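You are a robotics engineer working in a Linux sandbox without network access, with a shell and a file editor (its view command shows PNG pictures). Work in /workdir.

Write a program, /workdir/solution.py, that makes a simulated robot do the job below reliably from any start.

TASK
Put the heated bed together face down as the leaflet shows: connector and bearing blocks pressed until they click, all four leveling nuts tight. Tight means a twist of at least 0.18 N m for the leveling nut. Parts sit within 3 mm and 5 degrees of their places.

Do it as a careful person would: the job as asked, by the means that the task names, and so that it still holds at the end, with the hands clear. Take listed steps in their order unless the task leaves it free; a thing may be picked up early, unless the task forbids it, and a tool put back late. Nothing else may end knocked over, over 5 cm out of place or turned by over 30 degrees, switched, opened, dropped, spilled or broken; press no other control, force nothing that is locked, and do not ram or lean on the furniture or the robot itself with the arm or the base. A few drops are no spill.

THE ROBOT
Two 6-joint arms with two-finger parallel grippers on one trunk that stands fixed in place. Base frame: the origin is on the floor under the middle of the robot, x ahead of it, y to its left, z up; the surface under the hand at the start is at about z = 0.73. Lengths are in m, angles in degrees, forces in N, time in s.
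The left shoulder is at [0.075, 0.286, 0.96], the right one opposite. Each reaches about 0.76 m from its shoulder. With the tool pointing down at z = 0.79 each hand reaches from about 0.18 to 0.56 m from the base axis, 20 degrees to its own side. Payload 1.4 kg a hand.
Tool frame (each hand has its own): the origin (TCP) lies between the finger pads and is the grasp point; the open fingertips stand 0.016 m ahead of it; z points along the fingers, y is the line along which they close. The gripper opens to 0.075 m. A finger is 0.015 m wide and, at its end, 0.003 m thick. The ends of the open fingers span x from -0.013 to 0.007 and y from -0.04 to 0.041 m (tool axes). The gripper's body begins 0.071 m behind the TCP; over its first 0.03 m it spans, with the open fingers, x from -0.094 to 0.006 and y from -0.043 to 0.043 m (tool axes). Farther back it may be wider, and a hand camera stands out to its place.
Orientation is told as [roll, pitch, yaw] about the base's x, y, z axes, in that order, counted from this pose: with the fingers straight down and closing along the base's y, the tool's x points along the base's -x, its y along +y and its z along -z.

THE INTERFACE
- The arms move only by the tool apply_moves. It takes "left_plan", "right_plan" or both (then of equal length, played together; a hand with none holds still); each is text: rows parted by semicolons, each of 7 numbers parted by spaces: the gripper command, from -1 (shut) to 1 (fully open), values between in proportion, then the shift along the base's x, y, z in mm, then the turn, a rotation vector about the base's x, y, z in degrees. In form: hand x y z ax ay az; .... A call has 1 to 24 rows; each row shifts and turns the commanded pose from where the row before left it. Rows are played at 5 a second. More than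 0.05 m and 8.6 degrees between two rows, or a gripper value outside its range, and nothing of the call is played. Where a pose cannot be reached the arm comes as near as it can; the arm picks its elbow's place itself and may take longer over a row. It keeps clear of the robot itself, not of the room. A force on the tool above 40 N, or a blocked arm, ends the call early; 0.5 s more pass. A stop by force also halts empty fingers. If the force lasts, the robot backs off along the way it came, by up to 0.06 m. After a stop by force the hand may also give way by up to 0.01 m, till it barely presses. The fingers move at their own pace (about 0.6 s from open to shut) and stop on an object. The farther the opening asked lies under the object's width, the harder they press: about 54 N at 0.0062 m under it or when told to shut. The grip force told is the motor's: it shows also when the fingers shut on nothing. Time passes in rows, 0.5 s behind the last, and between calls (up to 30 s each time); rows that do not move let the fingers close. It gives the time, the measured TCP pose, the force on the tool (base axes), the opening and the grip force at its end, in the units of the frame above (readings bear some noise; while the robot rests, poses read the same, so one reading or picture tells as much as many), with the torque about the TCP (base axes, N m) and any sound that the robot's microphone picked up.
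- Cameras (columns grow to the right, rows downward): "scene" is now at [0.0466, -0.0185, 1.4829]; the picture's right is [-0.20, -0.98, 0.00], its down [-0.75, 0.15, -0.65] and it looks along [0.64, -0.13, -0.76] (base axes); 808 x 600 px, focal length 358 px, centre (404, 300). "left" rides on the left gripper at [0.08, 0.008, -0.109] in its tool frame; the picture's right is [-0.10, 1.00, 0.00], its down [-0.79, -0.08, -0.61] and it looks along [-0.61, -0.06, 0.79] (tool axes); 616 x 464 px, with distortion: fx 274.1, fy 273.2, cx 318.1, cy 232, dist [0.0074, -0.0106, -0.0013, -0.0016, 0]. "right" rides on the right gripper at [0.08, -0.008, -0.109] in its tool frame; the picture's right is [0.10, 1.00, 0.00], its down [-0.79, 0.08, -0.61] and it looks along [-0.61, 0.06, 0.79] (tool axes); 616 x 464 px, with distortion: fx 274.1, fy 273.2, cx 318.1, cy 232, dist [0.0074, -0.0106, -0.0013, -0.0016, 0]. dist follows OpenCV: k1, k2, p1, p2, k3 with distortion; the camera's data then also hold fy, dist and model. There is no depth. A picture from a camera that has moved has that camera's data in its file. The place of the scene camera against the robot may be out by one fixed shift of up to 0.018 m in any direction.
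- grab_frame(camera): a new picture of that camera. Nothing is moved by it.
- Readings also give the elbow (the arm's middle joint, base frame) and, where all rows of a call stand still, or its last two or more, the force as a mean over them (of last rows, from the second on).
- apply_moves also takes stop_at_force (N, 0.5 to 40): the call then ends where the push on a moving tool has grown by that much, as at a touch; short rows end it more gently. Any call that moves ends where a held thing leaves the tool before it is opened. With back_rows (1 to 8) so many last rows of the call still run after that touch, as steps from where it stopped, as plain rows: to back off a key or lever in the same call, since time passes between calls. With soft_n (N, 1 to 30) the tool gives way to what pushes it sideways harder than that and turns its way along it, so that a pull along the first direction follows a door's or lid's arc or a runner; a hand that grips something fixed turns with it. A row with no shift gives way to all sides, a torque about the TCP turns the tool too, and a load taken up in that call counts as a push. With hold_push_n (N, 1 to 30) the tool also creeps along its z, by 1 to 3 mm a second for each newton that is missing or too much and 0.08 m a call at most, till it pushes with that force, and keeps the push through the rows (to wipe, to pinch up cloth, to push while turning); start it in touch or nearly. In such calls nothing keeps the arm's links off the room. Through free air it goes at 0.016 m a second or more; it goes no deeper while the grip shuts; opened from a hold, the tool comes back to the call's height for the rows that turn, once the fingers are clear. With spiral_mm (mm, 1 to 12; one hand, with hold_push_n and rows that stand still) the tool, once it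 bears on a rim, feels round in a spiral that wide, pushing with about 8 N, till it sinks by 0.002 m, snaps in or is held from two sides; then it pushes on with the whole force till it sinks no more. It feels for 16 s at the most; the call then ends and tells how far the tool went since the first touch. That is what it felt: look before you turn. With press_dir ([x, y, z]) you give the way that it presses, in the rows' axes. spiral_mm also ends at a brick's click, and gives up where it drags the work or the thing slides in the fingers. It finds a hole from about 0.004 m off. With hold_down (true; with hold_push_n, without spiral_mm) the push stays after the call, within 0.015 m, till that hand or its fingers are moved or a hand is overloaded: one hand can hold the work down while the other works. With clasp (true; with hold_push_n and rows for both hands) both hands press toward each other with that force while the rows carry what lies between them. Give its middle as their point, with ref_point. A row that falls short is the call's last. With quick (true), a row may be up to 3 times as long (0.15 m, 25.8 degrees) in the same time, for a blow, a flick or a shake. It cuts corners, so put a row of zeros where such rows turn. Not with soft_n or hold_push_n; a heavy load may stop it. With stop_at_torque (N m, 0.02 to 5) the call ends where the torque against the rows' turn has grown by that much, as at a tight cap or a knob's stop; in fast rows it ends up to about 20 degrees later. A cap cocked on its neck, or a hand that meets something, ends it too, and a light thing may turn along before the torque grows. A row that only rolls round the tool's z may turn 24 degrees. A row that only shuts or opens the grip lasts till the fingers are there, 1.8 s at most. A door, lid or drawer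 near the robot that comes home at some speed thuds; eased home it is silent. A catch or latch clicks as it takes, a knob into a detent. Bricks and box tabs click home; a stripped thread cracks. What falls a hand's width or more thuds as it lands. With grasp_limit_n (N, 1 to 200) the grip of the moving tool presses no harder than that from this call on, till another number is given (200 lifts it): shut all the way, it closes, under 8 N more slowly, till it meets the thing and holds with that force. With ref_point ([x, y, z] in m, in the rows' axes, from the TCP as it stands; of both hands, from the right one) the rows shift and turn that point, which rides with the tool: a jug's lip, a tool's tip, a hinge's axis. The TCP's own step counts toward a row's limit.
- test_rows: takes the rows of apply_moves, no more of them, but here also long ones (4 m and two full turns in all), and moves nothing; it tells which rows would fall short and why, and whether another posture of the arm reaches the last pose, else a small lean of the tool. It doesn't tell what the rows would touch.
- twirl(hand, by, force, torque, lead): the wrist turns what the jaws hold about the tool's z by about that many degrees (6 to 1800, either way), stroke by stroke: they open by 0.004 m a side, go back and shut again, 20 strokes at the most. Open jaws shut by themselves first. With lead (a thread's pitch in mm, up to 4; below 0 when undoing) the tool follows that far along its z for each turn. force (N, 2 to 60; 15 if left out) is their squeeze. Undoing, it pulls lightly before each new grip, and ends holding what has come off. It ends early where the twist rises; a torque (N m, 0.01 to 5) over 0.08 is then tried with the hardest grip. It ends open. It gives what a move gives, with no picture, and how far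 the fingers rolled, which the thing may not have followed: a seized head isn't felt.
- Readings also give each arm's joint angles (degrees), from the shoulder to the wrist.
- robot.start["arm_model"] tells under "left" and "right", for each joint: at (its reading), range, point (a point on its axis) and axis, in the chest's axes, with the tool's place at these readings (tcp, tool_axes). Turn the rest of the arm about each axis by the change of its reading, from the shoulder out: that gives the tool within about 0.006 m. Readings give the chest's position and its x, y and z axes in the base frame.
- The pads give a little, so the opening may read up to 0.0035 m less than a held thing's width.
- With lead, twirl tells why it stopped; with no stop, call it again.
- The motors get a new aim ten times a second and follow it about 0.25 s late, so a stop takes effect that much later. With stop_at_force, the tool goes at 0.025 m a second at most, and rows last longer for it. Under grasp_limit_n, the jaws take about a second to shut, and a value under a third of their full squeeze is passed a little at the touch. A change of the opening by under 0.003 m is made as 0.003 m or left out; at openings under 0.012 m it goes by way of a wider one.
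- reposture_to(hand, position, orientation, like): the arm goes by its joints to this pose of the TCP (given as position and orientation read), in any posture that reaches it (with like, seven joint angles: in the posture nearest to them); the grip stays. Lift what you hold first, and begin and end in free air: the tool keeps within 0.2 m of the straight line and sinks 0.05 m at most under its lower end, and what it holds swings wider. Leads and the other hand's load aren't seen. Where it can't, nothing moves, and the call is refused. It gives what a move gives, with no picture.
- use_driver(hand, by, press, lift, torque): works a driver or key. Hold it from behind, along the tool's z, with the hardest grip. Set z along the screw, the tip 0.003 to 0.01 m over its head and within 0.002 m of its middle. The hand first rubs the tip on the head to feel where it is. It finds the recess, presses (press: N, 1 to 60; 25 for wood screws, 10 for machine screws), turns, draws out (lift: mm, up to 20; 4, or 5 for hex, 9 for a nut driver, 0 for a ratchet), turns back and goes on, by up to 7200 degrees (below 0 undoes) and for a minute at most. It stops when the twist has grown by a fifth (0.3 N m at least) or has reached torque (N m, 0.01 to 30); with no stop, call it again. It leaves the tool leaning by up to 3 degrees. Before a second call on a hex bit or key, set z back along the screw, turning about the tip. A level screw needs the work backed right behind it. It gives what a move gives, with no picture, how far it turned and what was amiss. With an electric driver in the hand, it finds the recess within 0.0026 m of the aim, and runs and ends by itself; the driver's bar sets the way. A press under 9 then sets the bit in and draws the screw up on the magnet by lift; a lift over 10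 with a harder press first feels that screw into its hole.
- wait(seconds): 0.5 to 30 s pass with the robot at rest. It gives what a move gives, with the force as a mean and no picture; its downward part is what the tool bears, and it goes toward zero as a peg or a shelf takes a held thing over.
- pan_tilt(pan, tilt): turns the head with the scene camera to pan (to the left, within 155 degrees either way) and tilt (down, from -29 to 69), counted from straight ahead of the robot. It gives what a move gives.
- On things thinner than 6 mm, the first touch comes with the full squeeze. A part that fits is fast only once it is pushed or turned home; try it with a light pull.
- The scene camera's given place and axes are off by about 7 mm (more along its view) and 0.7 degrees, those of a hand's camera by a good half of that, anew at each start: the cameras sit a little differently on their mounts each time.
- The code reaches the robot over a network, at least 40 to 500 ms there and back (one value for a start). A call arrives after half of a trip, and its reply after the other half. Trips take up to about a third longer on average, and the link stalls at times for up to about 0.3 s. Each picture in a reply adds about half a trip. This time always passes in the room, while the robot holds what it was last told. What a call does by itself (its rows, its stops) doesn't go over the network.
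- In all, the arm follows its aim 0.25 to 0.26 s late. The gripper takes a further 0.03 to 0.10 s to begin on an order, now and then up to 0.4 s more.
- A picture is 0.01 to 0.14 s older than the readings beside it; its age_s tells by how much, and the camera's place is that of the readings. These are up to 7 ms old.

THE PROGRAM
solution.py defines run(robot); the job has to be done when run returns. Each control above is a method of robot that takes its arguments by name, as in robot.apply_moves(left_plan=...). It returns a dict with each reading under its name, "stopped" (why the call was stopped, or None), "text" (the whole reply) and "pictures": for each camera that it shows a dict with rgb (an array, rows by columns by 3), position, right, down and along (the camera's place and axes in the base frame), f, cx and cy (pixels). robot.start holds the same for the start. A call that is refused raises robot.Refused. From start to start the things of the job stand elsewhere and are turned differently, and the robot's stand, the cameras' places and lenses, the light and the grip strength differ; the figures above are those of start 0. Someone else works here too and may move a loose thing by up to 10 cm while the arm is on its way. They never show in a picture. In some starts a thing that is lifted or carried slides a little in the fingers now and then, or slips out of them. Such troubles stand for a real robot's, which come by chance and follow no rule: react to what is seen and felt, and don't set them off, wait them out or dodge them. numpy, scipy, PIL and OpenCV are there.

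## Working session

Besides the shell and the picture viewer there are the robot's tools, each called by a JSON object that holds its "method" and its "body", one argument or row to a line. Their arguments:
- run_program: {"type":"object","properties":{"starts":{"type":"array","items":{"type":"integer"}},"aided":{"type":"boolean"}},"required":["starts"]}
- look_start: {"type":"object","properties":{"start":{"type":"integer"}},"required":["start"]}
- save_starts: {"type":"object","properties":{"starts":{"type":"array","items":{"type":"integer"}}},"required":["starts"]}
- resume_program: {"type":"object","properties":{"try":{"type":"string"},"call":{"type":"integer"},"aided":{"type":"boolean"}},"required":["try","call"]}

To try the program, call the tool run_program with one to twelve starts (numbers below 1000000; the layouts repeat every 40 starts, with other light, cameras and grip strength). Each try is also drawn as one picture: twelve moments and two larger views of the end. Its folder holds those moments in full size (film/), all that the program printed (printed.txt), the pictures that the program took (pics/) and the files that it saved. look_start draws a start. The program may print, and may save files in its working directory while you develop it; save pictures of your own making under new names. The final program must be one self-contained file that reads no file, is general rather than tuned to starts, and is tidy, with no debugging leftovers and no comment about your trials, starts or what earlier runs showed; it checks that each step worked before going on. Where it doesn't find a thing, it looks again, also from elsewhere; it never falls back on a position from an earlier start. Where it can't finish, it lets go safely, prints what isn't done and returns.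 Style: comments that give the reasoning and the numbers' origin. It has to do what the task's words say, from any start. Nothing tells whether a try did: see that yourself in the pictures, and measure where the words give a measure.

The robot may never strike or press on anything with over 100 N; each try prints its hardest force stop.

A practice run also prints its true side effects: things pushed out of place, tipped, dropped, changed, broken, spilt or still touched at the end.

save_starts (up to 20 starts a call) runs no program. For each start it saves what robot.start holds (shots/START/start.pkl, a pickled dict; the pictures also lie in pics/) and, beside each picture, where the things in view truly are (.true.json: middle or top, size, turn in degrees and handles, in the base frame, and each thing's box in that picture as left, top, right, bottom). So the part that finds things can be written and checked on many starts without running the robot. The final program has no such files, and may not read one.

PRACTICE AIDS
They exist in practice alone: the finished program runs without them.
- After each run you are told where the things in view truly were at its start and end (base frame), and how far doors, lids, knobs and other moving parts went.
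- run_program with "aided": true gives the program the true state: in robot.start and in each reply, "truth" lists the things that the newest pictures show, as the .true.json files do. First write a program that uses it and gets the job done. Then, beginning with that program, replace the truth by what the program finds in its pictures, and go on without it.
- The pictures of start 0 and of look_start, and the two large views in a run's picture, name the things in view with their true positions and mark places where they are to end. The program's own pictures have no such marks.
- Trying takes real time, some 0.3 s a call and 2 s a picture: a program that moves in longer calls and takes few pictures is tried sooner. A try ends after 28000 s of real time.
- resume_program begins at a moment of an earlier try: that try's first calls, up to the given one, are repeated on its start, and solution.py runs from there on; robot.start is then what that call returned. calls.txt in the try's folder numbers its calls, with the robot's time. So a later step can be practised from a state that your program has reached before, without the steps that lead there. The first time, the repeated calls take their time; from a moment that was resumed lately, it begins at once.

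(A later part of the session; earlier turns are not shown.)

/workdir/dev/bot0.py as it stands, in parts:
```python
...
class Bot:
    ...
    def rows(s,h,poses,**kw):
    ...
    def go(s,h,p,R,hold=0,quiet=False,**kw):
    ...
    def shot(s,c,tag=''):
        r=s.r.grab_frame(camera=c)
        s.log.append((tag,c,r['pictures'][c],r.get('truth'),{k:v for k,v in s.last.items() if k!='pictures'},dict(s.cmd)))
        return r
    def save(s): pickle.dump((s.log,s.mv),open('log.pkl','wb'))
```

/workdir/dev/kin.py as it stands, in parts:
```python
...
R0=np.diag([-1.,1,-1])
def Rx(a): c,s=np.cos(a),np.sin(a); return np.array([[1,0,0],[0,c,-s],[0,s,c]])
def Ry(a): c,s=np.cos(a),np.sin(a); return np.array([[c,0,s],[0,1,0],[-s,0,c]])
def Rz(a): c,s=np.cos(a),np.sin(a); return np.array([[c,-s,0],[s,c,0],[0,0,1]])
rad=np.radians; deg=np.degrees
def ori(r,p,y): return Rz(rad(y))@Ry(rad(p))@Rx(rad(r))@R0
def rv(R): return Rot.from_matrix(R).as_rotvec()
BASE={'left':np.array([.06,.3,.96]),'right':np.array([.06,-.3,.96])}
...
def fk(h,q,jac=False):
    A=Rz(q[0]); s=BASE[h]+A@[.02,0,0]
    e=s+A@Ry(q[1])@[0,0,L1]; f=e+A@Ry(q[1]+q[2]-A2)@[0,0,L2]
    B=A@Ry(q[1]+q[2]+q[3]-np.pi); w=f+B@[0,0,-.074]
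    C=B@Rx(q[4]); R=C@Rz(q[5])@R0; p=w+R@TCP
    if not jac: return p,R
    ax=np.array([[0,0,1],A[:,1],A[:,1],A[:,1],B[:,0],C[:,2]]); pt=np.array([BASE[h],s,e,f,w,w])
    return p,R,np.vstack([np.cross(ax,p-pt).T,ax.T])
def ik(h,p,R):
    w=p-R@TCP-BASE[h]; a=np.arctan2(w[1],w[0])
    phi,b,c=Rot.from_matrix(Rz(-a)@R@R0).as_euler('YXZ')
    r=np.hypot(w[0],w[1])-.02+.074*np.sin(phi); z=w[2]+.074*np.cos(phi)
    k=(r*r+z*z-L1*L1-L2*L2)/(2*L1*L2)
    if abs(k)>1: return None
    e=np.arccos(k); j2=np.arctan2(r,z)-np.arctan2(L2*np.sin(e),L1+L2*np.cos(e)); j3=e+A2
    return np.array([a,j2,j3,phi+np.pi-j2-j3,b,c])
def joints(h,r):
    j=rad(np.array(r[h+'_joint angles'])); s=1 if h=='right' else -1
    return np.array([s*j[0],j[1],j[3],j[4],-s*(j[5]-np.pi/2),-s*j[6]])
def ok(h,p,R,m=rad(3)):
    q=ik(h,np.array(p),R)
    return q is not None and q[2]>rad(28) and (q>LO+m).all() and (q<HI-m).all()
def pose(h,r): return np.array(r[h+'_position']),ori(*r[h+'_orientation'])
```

```bash
cd /workdir; grep -v "^left_\|^chest\|^head" runs/005_start8/printed.txt | sed -n 14,45p | cut -c1-400; cat > tmp/an1.py <<'E'
import sys; sys.path.insert(0,'dev')
from kin import *
import pickle
np.set_printoptions(precision=2,suppress=True,linewidth=200)
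log,mv=pickle.load(open('runs/005_start8/log.pkl','rb'))
q0=ik('right',*mv[1][1])
for i,(h,c,r) in enumerate(mv[1:151]):
    qc=ik(h,*c); qm=ik(h,*pose(h,r)); qj=joints(h,r)
    p,R,J=fk(h,qm,True)
    tau=J.T@np.r_[r.get(h+'_mean force',r[h+'_force']),r[h+'_wrist_torque']]
    if i<51 or i>=126 or i%2==0: print(i,deg(qc-q0),deg(qm-q0),tau, np.abs(deg(qj-qm)).max().round(2))
E
python3 tmp/an1.py | cut -c1-170 | head -75
```

```text
time: 278.0
right_position: [0.4026, -0.1124, 0.849]
right_orientation: [-2.1, 6.6, 23.9]
right_force: [-2.2, -0.7, -1.1]
right_mean force: [-0.19, -0.06, -1.37]
right_wrist_torque: [0.01, -0.01, 0.05]
right_opening: 0.0752
right_grip_force: 0.0
right_joint angles: [28.8, 48.0, 0.0, 68.2, 70.6, 91.5, 4.9]
right_elbow: [0.2493, -0.1961, 1.1371]
right joints allow a turn about the tool's z of: [110.0, -120.0]
right_position: [0.4032, -0.1122, 0.8496]
right_orientation: [-2.1, 6.5, 23.8]
right_force: [-1.2, -0.3, -1.2]
right_mean force: [-1.18, -0.41, -1.0]
right_wrist_torque: [0.01, -0.02, 0.02]
right_opening: 0.0752
right_grip_force: 0.0
right_joint angles: [28.8, 47.9, 0.0, 68.1, 70.6, 91.6, 4.9]
right_elbow: [0.2493, -0.1961, 1.1371]
right hand would fall short: row 1 (row 1: joint 4 at its end (1 is at the shoulder); short by 0.34 m and 0.0 degrees; no clear posture reaches the last pose from here)
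time: 284.8
right_position: [0.4695, -0.112, 0.859]
right_orientation: [-2.1, 4.3, 22.3]
right_force: [-0.8, -0.8, 0.1]
right_wrist_torque: [0.0, -0.01, -0.06]
right_opening: 0.0752
right_grip_force: 0.1
right_joint angles: [25.1, 66.7, 0.0, 30.0, 87.7, 91.9, 2.8]
right_elbow: [0.2981, -0.189, 1.0639]
right hand out of reach, approached as far as the arm can: row 3 (row 3: joint 4 at its end (1 is at the shoulder); short by 0.03 m and 0.0 degrees)
right joints allow a turn about the tool's z of: [120.0, -120.0]
0 [0. 0. 0. 0. 0. 0.] [-0.23 -1.45  2.02 -1.18  0.19  0.73] [-0.    0.61  1.18  0.88  0.    0.05] 0.18
1 [ 0.25  0.    0.    0.    0.   -0.  ] [-0.23 -1.45  1.52 -0.87  0.29  0.73] [-0.12  0.58  1.22  0.92 -0.07  0.  ] 0.07
2 [ 0.5  0.   0.  -0.   0.  -0. ] [ 0.09 -1.31  1.51 -0.9   0.29  0.71] [-0.12  0.65  1.4   1.1  -0.02  0.04] 0.07
3 [ 0.75  0.    0.   -0.    0.   -0.  ] [ 0.23 -1.25  1.12 -0.66  0.29  0.67] [-0.    0.52  1.28  1.02  0.    0.05] 0.12
4 [ 1.  0.  0.  0.  0. -0.] [ 0.5  -1.19  0.89 -0.5   0.29  0.6 ] [-0.08  0.56  1.35  1.09 -0.02  0.03] 0.07
5 [1.25 0.   0.   0.   0.   0.  ] [ 0.8  -1.26  0.99 -0.53  0.29  0.5 ] [-0.02  0.29  0.71  0.57 -0.01  0.06] 0.09
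6 [ 1.5  0.  -0.   0.   0.  -0. ] [ 0.98 -1.18  0.84 -0.46  0.29  0.62] [-0.01  0.47  0.99  0.77 -0.01  0.04] 0.1
7 [ 1.75  0.    0.    0.    0.   -0.  ] [ 1.33 -1.23  0.96 -0.53  0.29  0.57] [-0.22  0.32  0.69  0.54 -0.11  0.06] 0.04
8 [ 2.  0.  0. -0.  0. -0.] [ 1.61 -1.26  0.98 -0.53  0.29  0.59] [-0.16  0.35  0.79  0.64 -0.11  0.05] 0.02
9 [ 1.75  0.    0.    0.    0.   -0.  ] [ 1.57 -1.2   0.89 -0.49  0.29  0.53] [0.05 0.14 0.71 0.68 0.01 0.03] 0.07
10 [ 1.5  0.  -0.   0.   0.  -0. ] [ 1.43 -1.16  0.81 -0.45  0.29  0.57] [-0.    0.26  0.88  0.76  0.05 -0.01] 0.07
11 [1.25 0.   0.   0.   0.   0.  ] [ 1.33 -1.08  0.66 -0.39  0.29  0.57] [ 0.02  0.17  0.66  0.61 -0.02  0.04] 0.14
12 [ 1.  0.  0.  0.  0. -0.] [ 1.29 -1.08  0.67 -0.39  0.29  0.51] [0.05 0.19 0.52 0.43 0.   0.01] 0.13
13 [ 0.75  0.    0.   -0.    0.   -0.  ] [ 0.89 -1.13  0.81 -0.48  0.29  0.51] [0.07 0.38 0.76 0.59 0.02 0.02] 0.05
14 [ 0.5  0.   0.  -0.   0.  -0. ] [ 0.76 -1.12  0.76 -0.44  0.29  0.54] [0.22 0.08 0.4  0.38 0.1  0.01] 0.08
15 [ 0.25  0.    0.    0.    0.   -0.  ] [ 0.47 -1.07  0.76 -0.5   0.29  0.53] [0.15 0.34 0.89 0.75 0.06 0.02] 0.04
16 [ 0.  0.  0.  0.  0. -0.] [ 0.12 -1.01  0.61 -0.4   0.29  0.58] [0.13 0.25 0.76 0.66 0.03 0.03] 0.09
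17 [-0.25  0.    0.    0.    0.    0.  ] [-0.05 -0.99  0.57 -0.39  0.29  0.55] [ 0.14  0.26  0.58  0.46  0.06 -0.02] 0.13
18 [-0.5  0.   0.   0.   0.  -0. ] [-0.18 -1.04  0.69 -0.45  0.29  0.48] [ 0.2  -0.01  0.28  0.3   0.09  0.  ] 0.11
19 [-0.75  0.    0.    0.    0.    0.  ] [-0.3  -1.06  0.73 -0.47  0.29  0.5 ] [0.21 0.07 0.33 0.29 0.1  0.01] 0.09
20 [-1.  0.  0. -0.  0. -0.] [-0.73 -1.04  0.69 -0.45  0.29  0.53] [ 0.15  0.    0.21  0.22  0.09 -0.04] 0.09
21 [-1.25  0.    0.   -0.    0.    0.  ] [-1.01 -1.09  0.81 -0.52  0.19  0.41] [-0.   -0.15  0.14  0.25 -0.02  0.02] 0.11
22 [-1.5  0.   0.   0.   0.   0. ] [-1.29 -1.02  0.69 -0.48  0.19  0.49] [ 0.1   0.19  0.41  0.33  0.03 -0.02] 0.05
23 [-1.75  0.    0.   -0.    0.    0.  ] [-1.64 -1.01  0.68 -0.47  0.19  0.45] [-0.02 -0.07  0.21  0.26  0.01  0.05] 0.08
24 [-2.  0.  0. -0.  0.  0.] [-1.79 -0.99  0.66 -0.48  0.19  0.49] [ 0.26  0.18  0.56  0.51  0.14 -0.  ] 0.06
25 [ 0.  0.  0.  0.  0. -0.] [-0.29 -1.02  0.69 -0.48  0.29  0.49] [-0.02 -0.06  0.14  0.2   0.01  0.  ] 0.11
26 [-0.    0.25  0.   -0.    0.    0.  ] [-0.27 -1.06  0.81 -0.55  0.19  0.47] [-0.05 -0.21 -0.25 -0.11 -0.03 -0.02] 0.03
27 [0.  0.5 0.  0.  0.  0. ] [-0.25 -0.94  0.66 -0.42  0.19  0.55] [0.07 0.09 0.71 0.7  0.03 0.03] 0.05
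28 [0.   0.75 0.   0.   0.   0.  ] [-0.24 -0.93  0.79 -0.56  0.19  0.54] [-0.03  0.04  0.45  0.46  0.    0.03] 0.13
29 [0. 1. 0. 0. 0. 0.] [-0.24  0.13  0.51 -0.24  0.21  0.54] [-0.05  0.37  0.95  0.79 -0.02  0.05] 0.09
30 [-0.    1.25  0.   -0.    0.    0.  ] [-0.25  0.04  0.67 -0.42  0.2   0.55] [-0.02  0.23  0.63  0.52 -0.02  0.04] 0.07
31 [ 0.   1.5 -0.   0.   0.  -0. ] [-0.24  0.02  0.73 -0.46  0.2   0.54] [ 0.08 -0.19  0.02  0.16 -0.    0.05] 0.05
32 [0.   1.75 0.   0.   0.   0.  ] [-0.19  0.25  0.62 -0.37  0.11  0.49] [-0.05  0.12  0.64  0.63 -0.01  0.02] 0.06
33 [-0.  2. -0.  0.  0. -0.] [-0.18  0.27  0.61 -0.37  0.11  0.48] [-0.22  0.03  0.4   0.42 -0.05  0.01] 0.05
34 [0.   1.75 0.   0.   0.   0.  ] [-0.18  0.27  0.62 -0.39  0.11  0.48] [-0.13 -0.06  0.37  0.45 -0.04  0.04] 0.04
35 [ 0.   1.5 -0.   0.   0.  -0. ] [-0.19  0.37  0.44 -0.21  0.11  0.49] [-0.09  0.17  0.64  0.58 -0.01  0.03] 0.16
36 [-0.    1.25  0.   -0.    0.    0.  ] [-0.23  0.28  0.61 -0.39  0.21  0.53] [-0.07  0.05  0.3   0.28 -0.04 -0.  ] 0.05
37 [0. 1. 0. 0. 0. 0.] [-0.22  0.28  0.58 -0.26  0.21  0.52] [-0.04  0.64  1.13  0.79 -0.02  0.03] 0.08
38 [0.   0.75 0.   0.   0.   0.  ] [-0.18  0.32  0.51 -0.23  0.11  0.48] [-0.11  0.13  0.32  0.25 -0.03  0.03] 0.1
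39 [0.  0.5 0.  0.  0.  0. ] [-0.19  0.28  0.56 -0.24  0.21  0.49] [-0.07  0.23  0.48  0.4  -0.01 -0.  ] 0.14
40 [-0.    0.25  0.   -0.    0.    0.  ] [-0.2   0.3   0.5  -0.2   0.21  0.5 ] [ 0.1   0.19  0.28  0.19  0.03 -0.03] 0.1
41 [ 0.  0.  0.  0.  0. -0.] [-0.2   0.25  0.56 -0.21  0.21  0.5 ] [-0.19  0.4   0.6   0.38 -0.05  0.02] 0.05
42 [-0.   -0.25  0.    0.    0.    0.  ] [-0.17  0.19  0.6  -0.3   0.21  0.47] [-0.    0.18  0.12  0.01  0.01  0.07] 0.04
43 [-0.  -0.5 -0.   0.   0.   0. ] [-0.16  0.21  0.59 -0.3   0.21  0.46] [-0.08  0.44  0.53  0.26 -0.01 -0.01] 0.09
44 [ 0.   -0.75  0.    0.    0.    0.  ] [-0.16  0.12  0.7  -0.43  0.21  0.46] [ 0.08 -0.13 -0.49 -0.46  0.05  0.03] 0.1
45 [-0. -1.  0. -0.  0.  0.] [-0.17  0.26  0.46 -0.22  0.21  0.47] [-0.14  0.29 -0.02 -0.23 -0.08  0.  ] 0.14
46 [-0.   -1.25 -0.    0.    0.    0.  ] [-0.16  0.1   0.58 -0.18  0.21  0.46] [-0.02  0.4   0.34  0.08 -0.01  0.  ] 0.12
47 [-0.  -1.5  0.  -0.   0.  -0. ] [-0.18 -0.01  0.42 -0.11  0.2   0.48] [ 0.    0.11 -0.36 -0.45 -0.01 -0.01] 0.06
48 [-0.   -1.75  0.   -0.    0.    0.  ] [-0.19 -0.    0.35 -0.06  0.2   0.49] [-0.11  0.29  0.03 -0.19 -0.04  0.02] 0.05
49 [-0. -2. -0.  0.  0. -0.] [-0.17 -0.1   0.47 -0.17  0.2   0.47] [-0.07  0.6   0.32 -0.06 -0.05  0.03] 0.17
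50 [ 0.  0.  0.  0.  0. -0.] [-0.15 -0.06  0.5  -0.24  0.2   0.55] [-0.02  0.05 -0.09 -0.13 -0.01  0.01] 0.11
52 [0.  0.  0.5 0.  0.  0. ] [-0.11  0.03  0.33 -0.06  0.1   0.51] [-0.14 -0.06  0.03  0.08  0.01  0.03] 0.07
54 [ 0. -0.  1.  0.  0.  0.] [-0.24 -0.02  0.46 -0.14  0.2   0.54] [-0.03  0.02 -0.03 -0.03  0.01  0.  ] 0.11
56 [-0.   0.   1.5  0.   0.  -0. ] [-0.2  -0.06  0.99 -0.14  0.11  0.5 ] [-0.03 -0.37 -0.6  -0.42 -0.02  0.01] 0.09
58 [-0.  0.  2.  0.  0. -0.] [-0.11 -0.09  1.84 -0.15  0.12  0.51] [-0.02 -0.45 -0.77 -0.54  0.02  0.02] 0.06
60 [-0.   0.   1.5  0.   0.  -0. ] [-0.15 -0.08  1.81 -0.13  0.12  0.45] [0.04 0.21 0.36 0.26 0.03 0.03] 0.08
62 [ 0. -0.  1.  0.  0.  0.] [-0.1   0.08  1.5   0.12  0.12  0.5 ] [0.13 0.42 0.68 0.45 0.05 0.01] 0.15
64 [0.  0.  0.5 0.  0.  0. ] [-0.11  0.05  1.24  0.01  0.12  0.51] [ 0.04  0.53  0.83  0.53  0.07 -0.  ] 0.06
66 [ 0.  0.  0.  0.  0. -0.] [-0.07  0.02  0.88 -0.1   0.11  0.37] [-0.04  0.44  0.82  0.58 -0.01  0.05] 0.08
68 [-0.   0.  -0.5  0.   0.   0. ] [-0.07  0.1   0.27 -0.07  0.1   0.37] [ 0.01  0.37  0.48  0.28  0.03 -0.02] 0.13
70 [-0. -0. -1.  0.  0.  0.] [-0.13 -0.01  0.37 -0.17  0.2   0.43] [-0.06  0.35  0.39  0.19 -0.03  0.02] 0.07
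72 [-0.   0.  -1.5  0.   0.  -0. ] [-0.11  0.12 -0.88 -0.04  0.19  0.41] [0.09 0.69 1.04 0.7  0.03 0.  ] 0.02
74 [-0.  0. -2.  0.  0. -0.] [-0.17  0.18 -1.37  0.08  0.18  0.37] [ 0.01  0.58  0.89  0.59 -0.02  0.  ] 0.08
76 [-0.  -0.   0.   0.5  0.   0. ] [-0.29  0.11 -0.64  0.23  0.2   0.39] [ 0.01 -0.04 -0.15 -0.15  0.02 -0.02] 0.15
78 [ 0.   0.   0.   1.5  0.  -0. ] [-0.13  0.07 -0.37  1.1   0.11  0.43] [-0.05 -0.16 -0.24 -0.19  0.04 -0.03] 0.07
80 [ 0.   0.   0.   2.5  0.  -0. ] [-0.14  0.   -0.19  1.49  0.12  0.44] [ 0.18 -0.26 -0.55 -0.44  0.07  0.01] 0.08
82 [0.  0.  0.  3.5 0.  0. ] [-0.18 -0.09  0.7   2.19  0.14  0.48] [ 0.03 -0.31 -0.6  -0.44  0.02  0.04] 0.1
84 [0.  0.  0.  3.5 0.  0. ] [-0.17 -0.06  0.65  3.31  0.06  0.48] [ 0.08  0.25  0.25  0.12  0.05 -0.01] 0.16
86 [ 0.   0.   0.   2.5  0.  -0. ] [-0.17 -0.01  0.53  3.08  0.15  0.47] [-0.02  0.31  0.54  0.38 -0.01  0.02] 0.13
88 [ 0.   0.   0.   1.5  0.  -0. ] [-0.16 -0.02  0.51  1.4   0.13  0.46] [ 0.01 -0.05 -0.09 -0.05 -0.01  0.01] 0.07
90 [-0.  -0.   0.   0.5  0.   0. ] [-0.15  0.03  0.44  1.23  0.13  0.35] [ 0.03  0.34  0.56  0.41 -0.01  0.02] 0.07
92 [-0.   0.   0.  -0.5  0.   0. ] [-0.15  0.02  0.43 -0.16  0.2   0.35] [-0.03  0.18  0.36  0.31  0.05  0.  ] 0.04
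94 [-0.   0.   0.  -1.5  0.  -0. ] [-0.2   0.04  0.38 -0.81  0.19  0.4 ] [0.09 0.18 0.23 0.15 0.02 0.02] 0.09
96 [ 0.   0.   0.  -2.5  0.  -0. ] [-0.21 -0.02  0.39 -2.37  0.17  0.41] [ 0.03  0.17  0.05 -0.03 -0.   -0.05] 0.06
98 [ 0.   0.   0.  -3.5  0.   0. ] [-0.08 -0.06  0.48 -3.43  0.15  0.38] [-0.01 -0.08 -0.16 -0.1   0.02 -0.  ] 0.1
```

```bash
cd /workdir; cat > tmp/an2.py <<'E'
import sys; sys.path.insert(0,'dev')
from kin import *
import pickle
from scipy.optimize import least_squares
np.set_printoptions(precision=2,suppress=True,linewidth=200)
log,mv=pickle.load(open('runs/005_start8/log.pkl','rb'))
def meas(h,r):
    qj=joints(h,r); p,R=pose(h,r)
    def f(q):
        a,B=fk(h,q); return np.r_[(q-qj)/rad(.04),(a-p)/1e-4,rv(B@R.T)/rad(.05)]
    s=least_squares(f,qj); return s.x,s.fun
Q=[];C=[];F=[]
for i,(h,c,r) in enumerate(mv[1:]):
    q,f=meas(h,r); Q.append(q);C.append(ik(h,*c));F.append(f)
Q=deg(np.array(Q));C=deg(np.array(C));print(np.std(F,0),np.mean(F,0))
try:
    import matplotlib; matplotlib.use('Agg'); import matplotlib.pyplot as plt
    fig,ax=plt.subplots(3,6,figsize=(18,9))
    for j in range(6):
        s=slice(25*j,25*j+26); ax[0,j].plot(C[s,j]-C[0,j],Q[s,j]-C[0,j],'.-'); ax[0,j].grid()
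        ax[1,j].plot(C[151:,j]-Q[150:-1,j],Q[151:,j]-C[151:,j],'.'); ax[1,j].grid()
        ax[2,j].plot(Q[:,j]-C[:,j],'.-')
    plt.tight_layout();plt.savefig('tmp/a.png',dpi=80)
except ImportError as e: print(e)
E
python3 tmp/an2.py; pip list 2>/dev/null
```

```text
[0.73 0.64 0.53 0.59 0.39 0.41 0.34 0.31 0.27 0.51 0.56 0.45] [ 0.    0.1   0.01 -0.06 -0.05  0.01 -0.02 -0.    0.05  0.03  0.05 -0.02]
No module named 'matplotlib'
```

```bash
cd /workdir; cat > dev/plot.py <<'E'
import numpy as np, cv2
COL=[(200,60,0),(0,0,220),(0,150,0),(150,0,150),(0,140,200),(90,90,90)]
def panel(series,w=300,h=260,title='',line=False):
    im=np.full((h,w,3),255,np.uint8)
    X=np.concatenate([np.asarray(s[0],float) for s in series]);Y=np.concatenate([np.asarray(s[1],float) for s in series])
    x0,x1,y0,y1=np.nanmin(X),np.nanmax(X),np.nanmin(Y),np.nanmax(Y); x1+=1e-9;y1+=1e-9
    f=lambda x,y:(int(35+(x-x0)/(x1-x0)*(w-45)),int(h-20-(y-y0)/(y1-y0)*(h-40)))
    def ticks(a,b):
        s=10**np.floor(np.log10((b-a)/2)); s*= 1 if (b-a)/s<7 else 2 if (b-a)/s<14 else 5
        return np.arange(np.ceil(a/s)*s,b,s)
    for t in ticks(x0,x1): cv2.line(im,f(t,y0),f(t,y1),(220,)*3); cv2.putText(im,f'{t:.3g}' if abs(t)>1e-9 else '0',(f(t,y0)[0]-8,h-5),0,.35,(0,0,0))
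    for t in ticks(y0,y1): cv2.line(im,f(x0,t),f(x1,t),(220,)*3); cv2.putText(im,f'{t:.3g}' if abs(t)>1e-9 else '0',(2,f(x0,t)[1]+3),0,.35,(0,0,0))
    for k,s in enumerate(series):
        P=[f(x,y) for x,y in zip(s[0],s[1]) if np.isfinite(x+y)]
        for p in P: cv2.circle(im,p,2,COL[k%6],-1)
        if line: cv2.polylines(im,[np.array(P)],False,COL[k%6])
    cv2.putText(im,title,(40,12),0,.45,(0,0,0)); return im
def grid(ps,cols,out):
    while len(ps)%cols: ps.append(np.full_like(ps[0],255))
    cv2.imwrite(out,np.vstack([np.hstack(ps[i:i+cols]) for i in range(0,len(ps),cols)]))
E
python3 - <<'E'
exec(open('/workdir/tmp/an2.py').read().split('try:')[0])
from plot import *
ps=[]
for j in range(6):
    s=slice(25*j,25*j+26); ps.append(panel([(C[s,j]-C[0,j],Q[s,j]-C[0,j])],line=True,w=260,title=f'j{j+1} q vs cmd'))
for j in range(6): ps.append(panel([(C[151:,j]-Q[150:-1,j],Q[151:,j]-C[151:,j])],w=260,title='err vs step'))
grid(ps,6,'tmp/a.png')
E
```

```text
[0.73 0.64 0.53 0.59 0.39 0.41 0.34 0.31 0.27 0.51 0.56 0.45] [ 0.    0.1   0.01 -0.06 -0.05  0.01 -0.02 -0.    0.05  0.03  0.05 -0.02]
```

View /workdir/tmp/a.png

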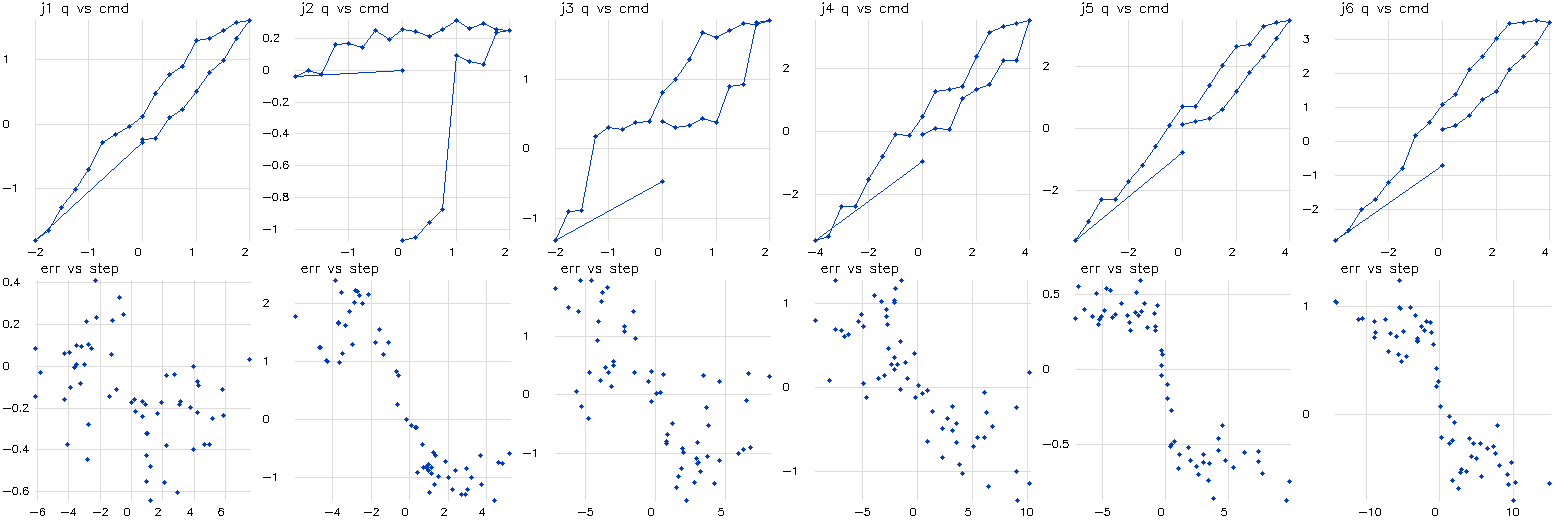

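```bash
cd /workdir; cat > solution.py <<'E'
import sys; sys.path.insert(0,'/workdir/dev')
from bot0 import *
def run(robot):
    b=Bot(robot); rng=np.random.default_rng(1)
    T={t['name']:t for t in robot.start['truth']}
    c=np.array(T['heated bed plate']['centre']); c[2]=.746
    home={'left':[.25,.42,.95],'right':[.25,-.42,.95]}
    for h in home: b.go(h,home[h],ori(0,0,0))
    b.shot('scene','scene')
    for h in ('left','right'):
        for g in (1,.6,.3,0,-.5,-1,1):
            b.g[h]=g; b.rows(h,[b.cmd[h]]*4); b.shot(h,'fingers')
        az=deg(np.arctan2(*(c-BASE[h])[1::-1])); n=0
        while n<30:
            R=Rz(rad(az+rng.uniform(-85,85)))@Ry(rad(rng.uniform(-35,20)))@Rx(rad(rng.uniform(-18,18)))@R0
            v=np.array([rng.uniform(-.35,.0),rng.uniform(-.3,.3),1.]); v/=np.linalg.norm(v)
            pc=R@(v*rng.uniform(.14,.3))+R@[.08,0,-.109]
            p=c-pc
            if p[2]<.825 or not ok(h,p,R,rad(6)): continue
            q0=ik(h,*b.cmd[h]); q1=ik(h,p,R)
            k=int(np.abs(deg(q1-q0)).max()/4)+2
            P=[fk(h,q0+(q1-q0)*i/k) for i in range(1,k+1)]
            if min(x[0][2] for x in P)<.82: continue
            b.rows(h,P+[P[-1]]*2); b.shot(h,'plate'); n+=1
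        q0=ik(h,*b.cmd[h]); q1=ik(h,np.array(home[h]),ori(0,0,0)); k=int(np.abs(deg(q1-q0)).max()/4)+2
        b.rows(h,[fk(h,q0+(q1-q0)*i/k) for i in range(1,k+1)])
    b.save()
E
```

```text
(no output)
```

{"method": "run_program", "body": {
  "starts": [28,39,10],
  "aided": true
}}

```text
start 28: the program ran to its end; ended at 307 s after 165 calls; force stops 0; side effects: none; picture: runs/006_start28/film.png
truly, at the start (base frame, m): heated bed plate middle [0.455, 0.0, 0.76], turned -90.0 degrees; strain relief middle [0.394, 0.14, 0.748], turned 113.0 degrees; tall bed spacer middle [0.296, 0.284, 0.751], turned 153.0 degrees; tall bed spacer middle [0.451, 0.105, 0.751], turned -2.0 degrees; short bed spacer middle [0.206, 0.263, 0.736], turned 88.0 degrees; tall bed spacer middle [0.354, 0.254, 0.751], turned 108.0 degrees; bed carriage middle [0.502, 0.215, 0.756], turned -90.0 degrees; heater connector middle [0.368, 0.22, 0.748], turned 38.0 degrees; linear bearing block middle [0.538, -0.137, 0.754], turned -133.0 degrees; linear bearing block middle [0.346, -0.319, 0.754], turned 57.0 degrees; leveling nut middle [0.305, -0.002, 0.748], turned 50.0 degrees; leveling nut middle [0.5, -0.219, 0.748], turned 46.0 degrees; leveling nut middle [0.372, -0.167, 0.748], turned -50.0 degrees; leveling nut middle [0.531, -0.316, 0.748], turned 143.0 degrees; orange cloth middle [0.428, 0.516, 0.748], its own corners [[0.534, 0.539, 0.731], [0.427, 0.546, 0.731], [0.362, 0.446, 0.744], [0.47, 0.571, 0.732]], 25% lying open; green work board middle [0.44, 0.0, 0.74], turned -90.0 degrees
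truly, at the end (base frame, m): heated bed plate middle [0.455, 0.0, 0.76], turned -90.0 degrees; strain relief middle [0.394, 0.14, 0.748], turned 113.0 degrees; tall bed spacer middle [0.296, 0.284, 0.751], turned 153.0 degrees; tall bed spacer middle [0.451, 0.105, 0.751], turned -2.0 degrees; short bed spacer middle [0.206, 0.263, 0.736], turned 88.0 degrees; tall bed spacer middle [0.354, 0.254, 0.751], turned 108.0 degrees; bed carriage middle [0.502, 0.215, 0.756], turned -90.0 degrees; heater connector middle [0.368, 0.22, 0.748], turned 38.0 degrees; linear bearing block middle [0.538, -0.137, 0.754], turned -133.0 degrees; linear bearing block middle [0.346, -0.319, 0.754], turned 57.0 degrees; leveling nut middle [0.305, -0.002, 0.748], turned 50.0 degrees; leveling nut middle [0.5, -0.219, 0.748], turned 46.0 degrees; leveling nut middle [0.372, -0.167, 0.748], turned -50.0 degrees; leveling nut middle [0.531, -0.316, 0.748], turned 143.0 degrees; orange cloth middle [0.428, 0.516, 0.748], its own corners [[0.534, 0.539, 0.731], [0.427, 0.546, 0.731], [0.362, 0.446, 0.744], [0.47, 0.571, 0.732]], 25% lying open
left go [0.25 0.42 0.95] err [-4.7  1.4  2.6] [-0.7  1.9 -0.6] F [1.5, 1.2, 0.6] None
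right go [ 0.25 -0.42  0.95] err [ 0.5  2.6 -0.2] [ 0.1  0.7 -2. ] F [1.4, -0.9, 1.5] None

start 39: the program ran to its end; ended at 315 s after 165 calls; force stops 0; side effects: none; picture: runs/006_start39/film.png
truly, at the start (base frame, m): heated bed plate middle [0.457, -0.009, 0.76], turned -89.0 degrees; strain relief middle [0.355, 0.16, 0.748], turned -6.0 degrees; tall bed spacer middle [0.403, 0.33, 0.751], turned 87.0 degrees; tall bed spacer middle [0.331, 0.04, 0.751], turned -177.0 degrees; short bed spacer middle [0.245, 0.18, 0.736], turned 87.0 degrees; tall bed spacer middle [0.412, 0.114, 0.751], turned -149.0 degrees; bed carriage middle [0.5, 0.207, 0.756], turned -89.0 degrees; heater connector middle [0.383, 0.242, 0.748], turned -154.0 degrees; linear bearing block middle [0.334, -0.076, 0.754], turned 92.0 degrees; linear bearing block middle [0.383, -0.302, 0.754], turned 15.0 degrees; leveling nut middle [0.402, -0.132, 0.748], turned 158.0 degrees; leveling nut middle [0.31, -0.32, 0.748], turned 162.0 degrees; leveling nut middle [0.288, -0.143, 0.746], turned -150.0 degrees; leveling nut middle [0.539, -0.308, 0.748], turned -41.0 degrees; green work board middle [0.442, -0.009, 0.74], turned -89.0 degrees
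truly, at the end (base frame, m): heated bed plate middle [0.457, -0.009, 0.76], turned -89.0 degrees; strain relief middle [0.355, 0.16, 0.748], turned -6.0 degrees; tall bed spacer middle [0.403, 0.33, 0.751], turned 87.0 degrees; tall bed spacer middle [0.331, 0.04, 0.751], turned -177.0 degrees; short bed spacer middle [0.245, 0.18, 0.736], turned 87.0 degrees; tall bed spacer middle [0.412, 0.114, 0.751], turned -149.0 degrees; bed carriage middle [0.5, 0.207, 0.756], turned -89.0 degrees; heater connector middle [0.383, 0.242, 0.748], turned -154.0 degrees; linear bearing block middle [0.334, -0.076, 0.754], turned 92.0 degrees; linear bearing block middle [0.383, -0.302, 0.754], turned 15.0 degrees; leveling nut middle [0.402, -0.132, 0.748], turned 158.0 degrees; leveling nut middle [0.31, -0.32, 0.748], turned 162.0 degrees; leveling nut middle [0.288, -0.143, 0.746], turned -150.0 degrees; leveling nut middle [0.539, -0.308, 0.748], turned -41.0 degrees; orange cloth middle [0.428, 0.516, 0.748], its own corners [[0.534, 0.539, 0.731], [0.427, 0.546, 0.731], [0.362, 0.446, 0.744], [0.47, 0.571, 0.732]], 25% lying open; hex key middle [0.39, 0.82, 0.862], turned -90.0 degrees
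left go [0.25 0.42 0.95] err [-9.2 -5.  -1.2] [0.1 1.4 1.4] F [-1.2, -1.0, -0.3] None
right go [ 0.25 -0.42  0.95] err [-1.6  3.3  5.7] [-0.5  0.2 -1.8] F [0.2, -0.1, 1.7] None

start 10: the program ran to its end; ended at 356 s after 165 calls; force stops 0; side effects: none; picture: runs/006_start10/film.png
truly, at the start (base frame, m): heated bed plate middle [0.5, -0.039, 0.76], turned 176.0 degrees; strain relief middle [0.317, 0.119, 0.748], turned 25.0 degrees; tall bed spacer middle [0.375, 0.295, 0.751], turned -112.0 degrees; tall bed spacer middle [0.403, 0.069, 0.751], turned 103.0 degrees; short bed spacer middle [0.555, 0.373, 0.736], turned 125.0 degrees; tall bed spacer middle [0.404, 0.197, 0.751], turned -76.0 degrees; bed carriage middle [0.502, 0.215, 0.756], turned -90.0 degrees; heater connector middle [0.517, 0.121, 0.748], turned -148.0 degrees; linear bearing block middle [0.342, 0.012, 0.754], turned -166.0 degrees; linear bearing block middle [0.312, -0.259, 0.754], turned -172.0 degrees; leveling nut middle [0.441, -0.171, 0.748], turned -80.0 degrees; leveling nut middle [0.384, -0.239, 0.748], turned -15.0 degrees; leveling nut middle [0.355, -0.176, 0.748], turned 43.0 degrees; leveling nut middle [0.443, -0.311, 0.748], turned 38.0 degrees; green work board middle [0.44, 0.0, 0.74], turned -90.0 degrees
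truly, at the end (base frame, m): heated bed plate middle [0.5, -0.039, 0.76], turned 176.0 degrees; strain relief middle [0.317, 0.119, 0.748], turned 25.0 degrees; tall bed spacer middle [0.375, 0.295, 0.751], turned -112.0 degrees; tall bed spacer middle [0.403, 0.069, 0.751], turned 103.0 degrees; short bed spacer middle [0.555, 0.373, 0.736], turned 125.0 degrees; tall bed spacer middle [0.404, 0.197, 0.751], turned -76.0 degrees; bed carriage middle [0.502, 0.215, 0.756], turned -90.0 degrees; heater connector middle [0.517, 0.121, 0.748], turned -148.0 degrees; linear bearing block middle [0.342, 0.012, 0.754], turned -166.0 degrees; linear bearing block middle [0.312, -0.259, 0.754], turned -172.0 degrees; leveling nut middle [0.441, -0.171, 0.748], turned -80.0 degrees; leveling nut middle [0.384, -0.239, 0.748], turned -15.0 degrees; leveling nut middle [0.355, -0.176, 0.748], turned 43.0 degrees; leveling nut middle [0.443, -0.311, 0.748], turned 38.0 degrees; orange cloth middle [0.428, 0.516, 0.748], its own corners [[0.534, 0.539, 0.731], [0.427, 0.546, 0.731], [0.362, 0.446, 0.744], [0.47, 0.571, 0.732]], 25% lying open; red parts tray middle [0.48, 0.74, 0.873], turned -90.0 degrees
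left go [0.25 0.42 0.95] err [-4.6 -5.5 -1.9] [-0.6  1.   1.7] F [-2.3, -0.2, -1.9] None
right go [ 0.25 -0.42  0.95] err [-3.7  6.6  0.6] [ 0.4  0.7 -1.7] F [-0.5, 0.8, 0.0] None
```

```bash
cd /workdir; ls -la --time-style=full-iso runs/*/solution.py runs/*/log.pkl
```

```text
-rw-r--r-- 1 agent agent 15299667 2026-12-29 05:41:58.672834477 +0000 runs/004_start8/log.pkl
-rw-r--r-- 1 agent agent     2556 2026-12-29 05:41:20.720883704 +0000 runs/004_start8/solution.py
-rw-r--r-- 1 agent agent   464492 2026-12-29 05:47:39.660846940 +0000 runs/005_start8/log.pkl
-rw-r--r-- 1 agent agent     1004 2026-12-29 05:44:15.694821995 +0000 runs/005_start8/solution.py
-rw-r--r-- 1 agent agent 65513556 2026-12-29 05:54:10.460861223 +0000 runs/006_start10/log.pkl
-rw-r--r-- 1 agent agent     1352 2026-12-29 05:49:26.552932836 +0000 runs/006_start10/solution.py
-rw-r--r-- 1 agent agent 65511912 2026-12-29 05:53:38.000860037 +0000 runs/006_start28/log.pkl
-rw-r--r-- 1 agent agent     1352 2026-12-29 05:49:27.458998822 +0000 runs/006_start28/solution.py
-rw-r--r-- 1 agent agent 65516845 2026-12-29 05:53:44.928860290 +0000 runs/006_start39/log.pkl
-rw-r--r-- 1 agent agent     1352 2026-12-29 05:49:27.624137303 +0000 runs/006_start39/solution.py
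```

```bash
cd /workdir; df -h . | tail -1; cat > tmp/v1.py <<'E'
import sys; sys.path.insert(0,'dev')
import pickle,cv2,numpy as np
log,mv=pickle.load(open('runs/006_start28/log.pkl','rb'))
F=[l for l in log if l[0]=='fingers']
print([l[4][l[1]+'_opening'] for l in F])
ims=[cv2.resize(F[i][2]['rgb'][130:400,170:470,::-1],None,fx=1.6,fy=1.6,interpolation=cv2.INTER_CUBIC) for i in (0,3,5,7,10,12)]
g=lambda m:(255*(m/255.)**.6).astype(np.uint8)
cv2.imwrite('tmp/a.png',g(np.vstack([np.hstack(ims[:3]),np.hstack(ims[3:])])))
P=[l for l in log if l[0]=='plate']
ims=[cv2.resize(l[2]['rgb'][:340,:,::-1],None,fx=.5,fy=.5,interpolation=cv2.INTER_AREA) for l in P[:30]]
for i,m in enumerate(ims): cv2.putText(m,str(i),(2,15),0,.6,(0,0,255),2)
cv2.imwrite('tmp/b.png',np.vstack([np.hstack(ims[i:i+5]) for i in range(0,30,5)]))
E
python3 tmp/v1.py
```

```text
/dev/vda        252G  1.9G   80G   3% /
[0.0749, 0.0601, 0.0488, 0.038, 0.0191, 0.0, 0.0746, 0.0749, 0.0601, 0.0488, 0.038, 0.0191, 0.0, 0.0749]
```

View /workdir/tmp/a.png

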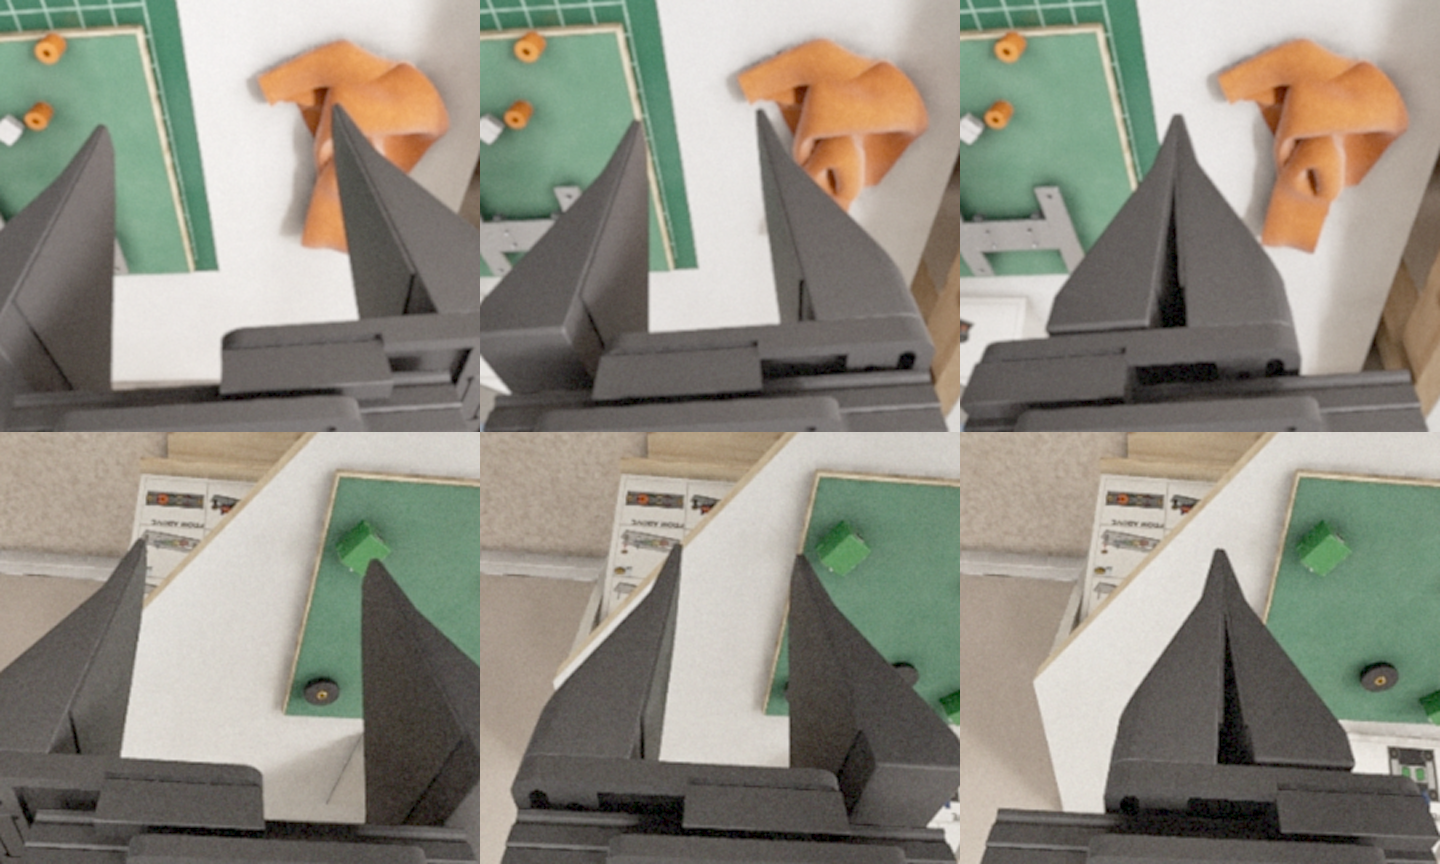

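View /workdir/tmp/b.png

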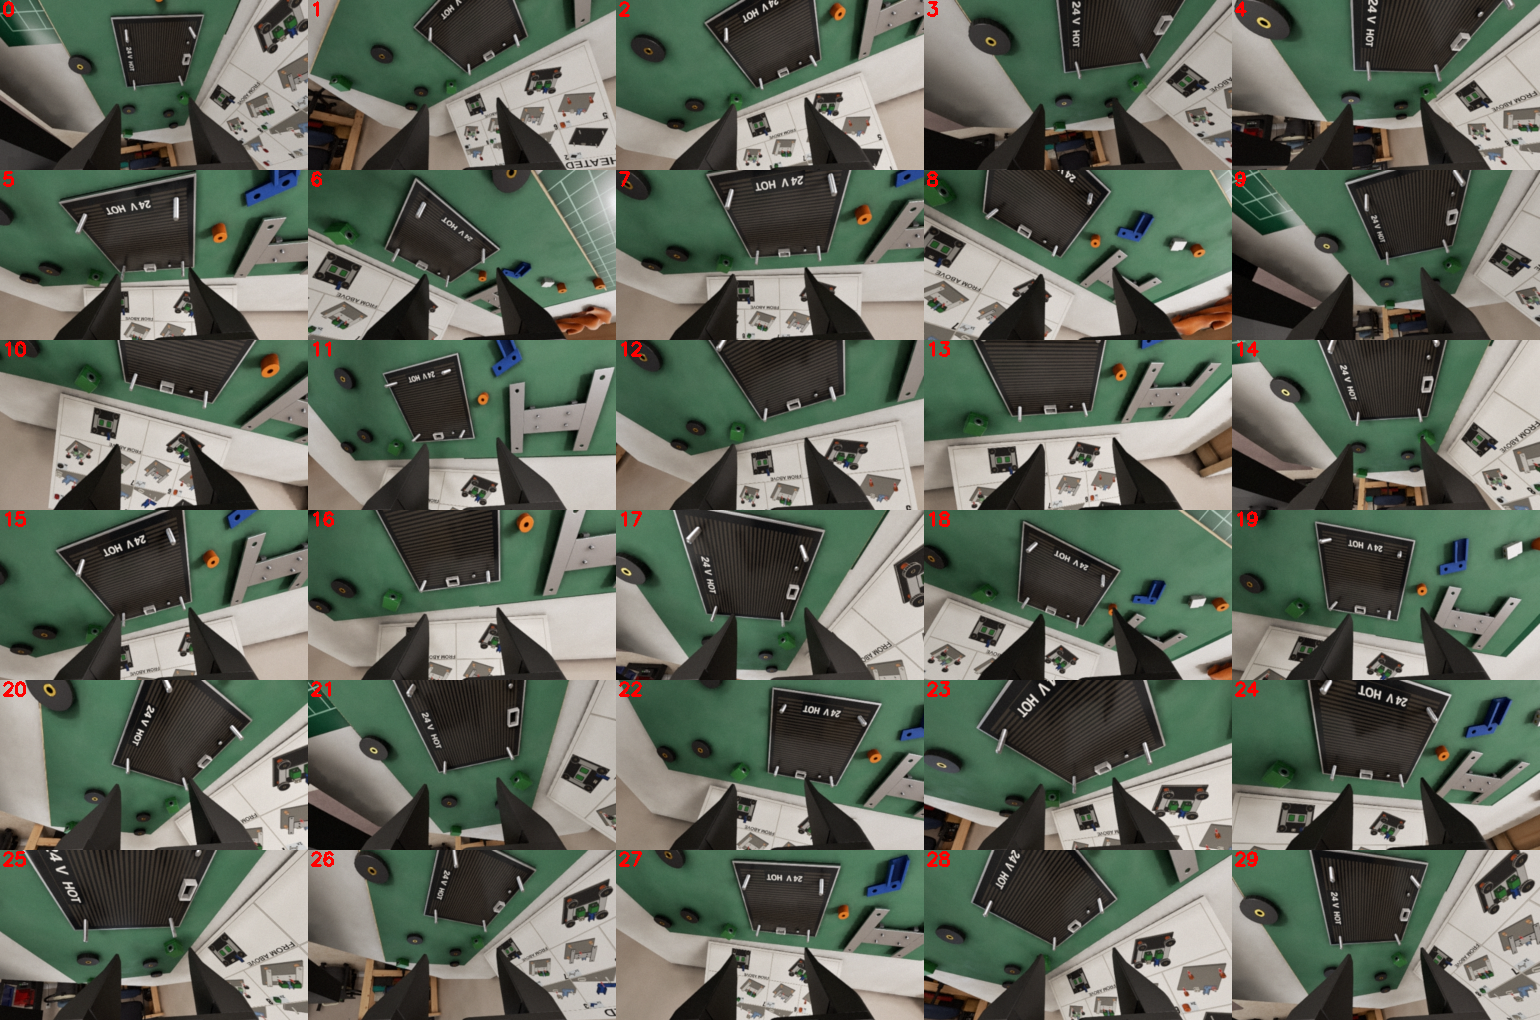

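```bash
cd /workdir; cat > tmp/v2.py <<'E'
import sys; sys.path.insert(0,'dev')
import pickle,cv2,numpy as np
log,mv=pickle.load(open('runs/006_start28/log.pkl','rb'))
P=[l for l in log if l[0]=='plate']
g=lambda m:(255*(m/255.)**.7).astype(np.uint8)
a=cv2.resize(P[25][2]['rgb'][0:200,70:420,::-1],None,fx=4,fy=4,interpolation=cv2.INTER_CUBIC)
cv2.imwrite('tmp/a.png',g(a))
E
python3 tmp/v2.py
```

```text
(no output)
```

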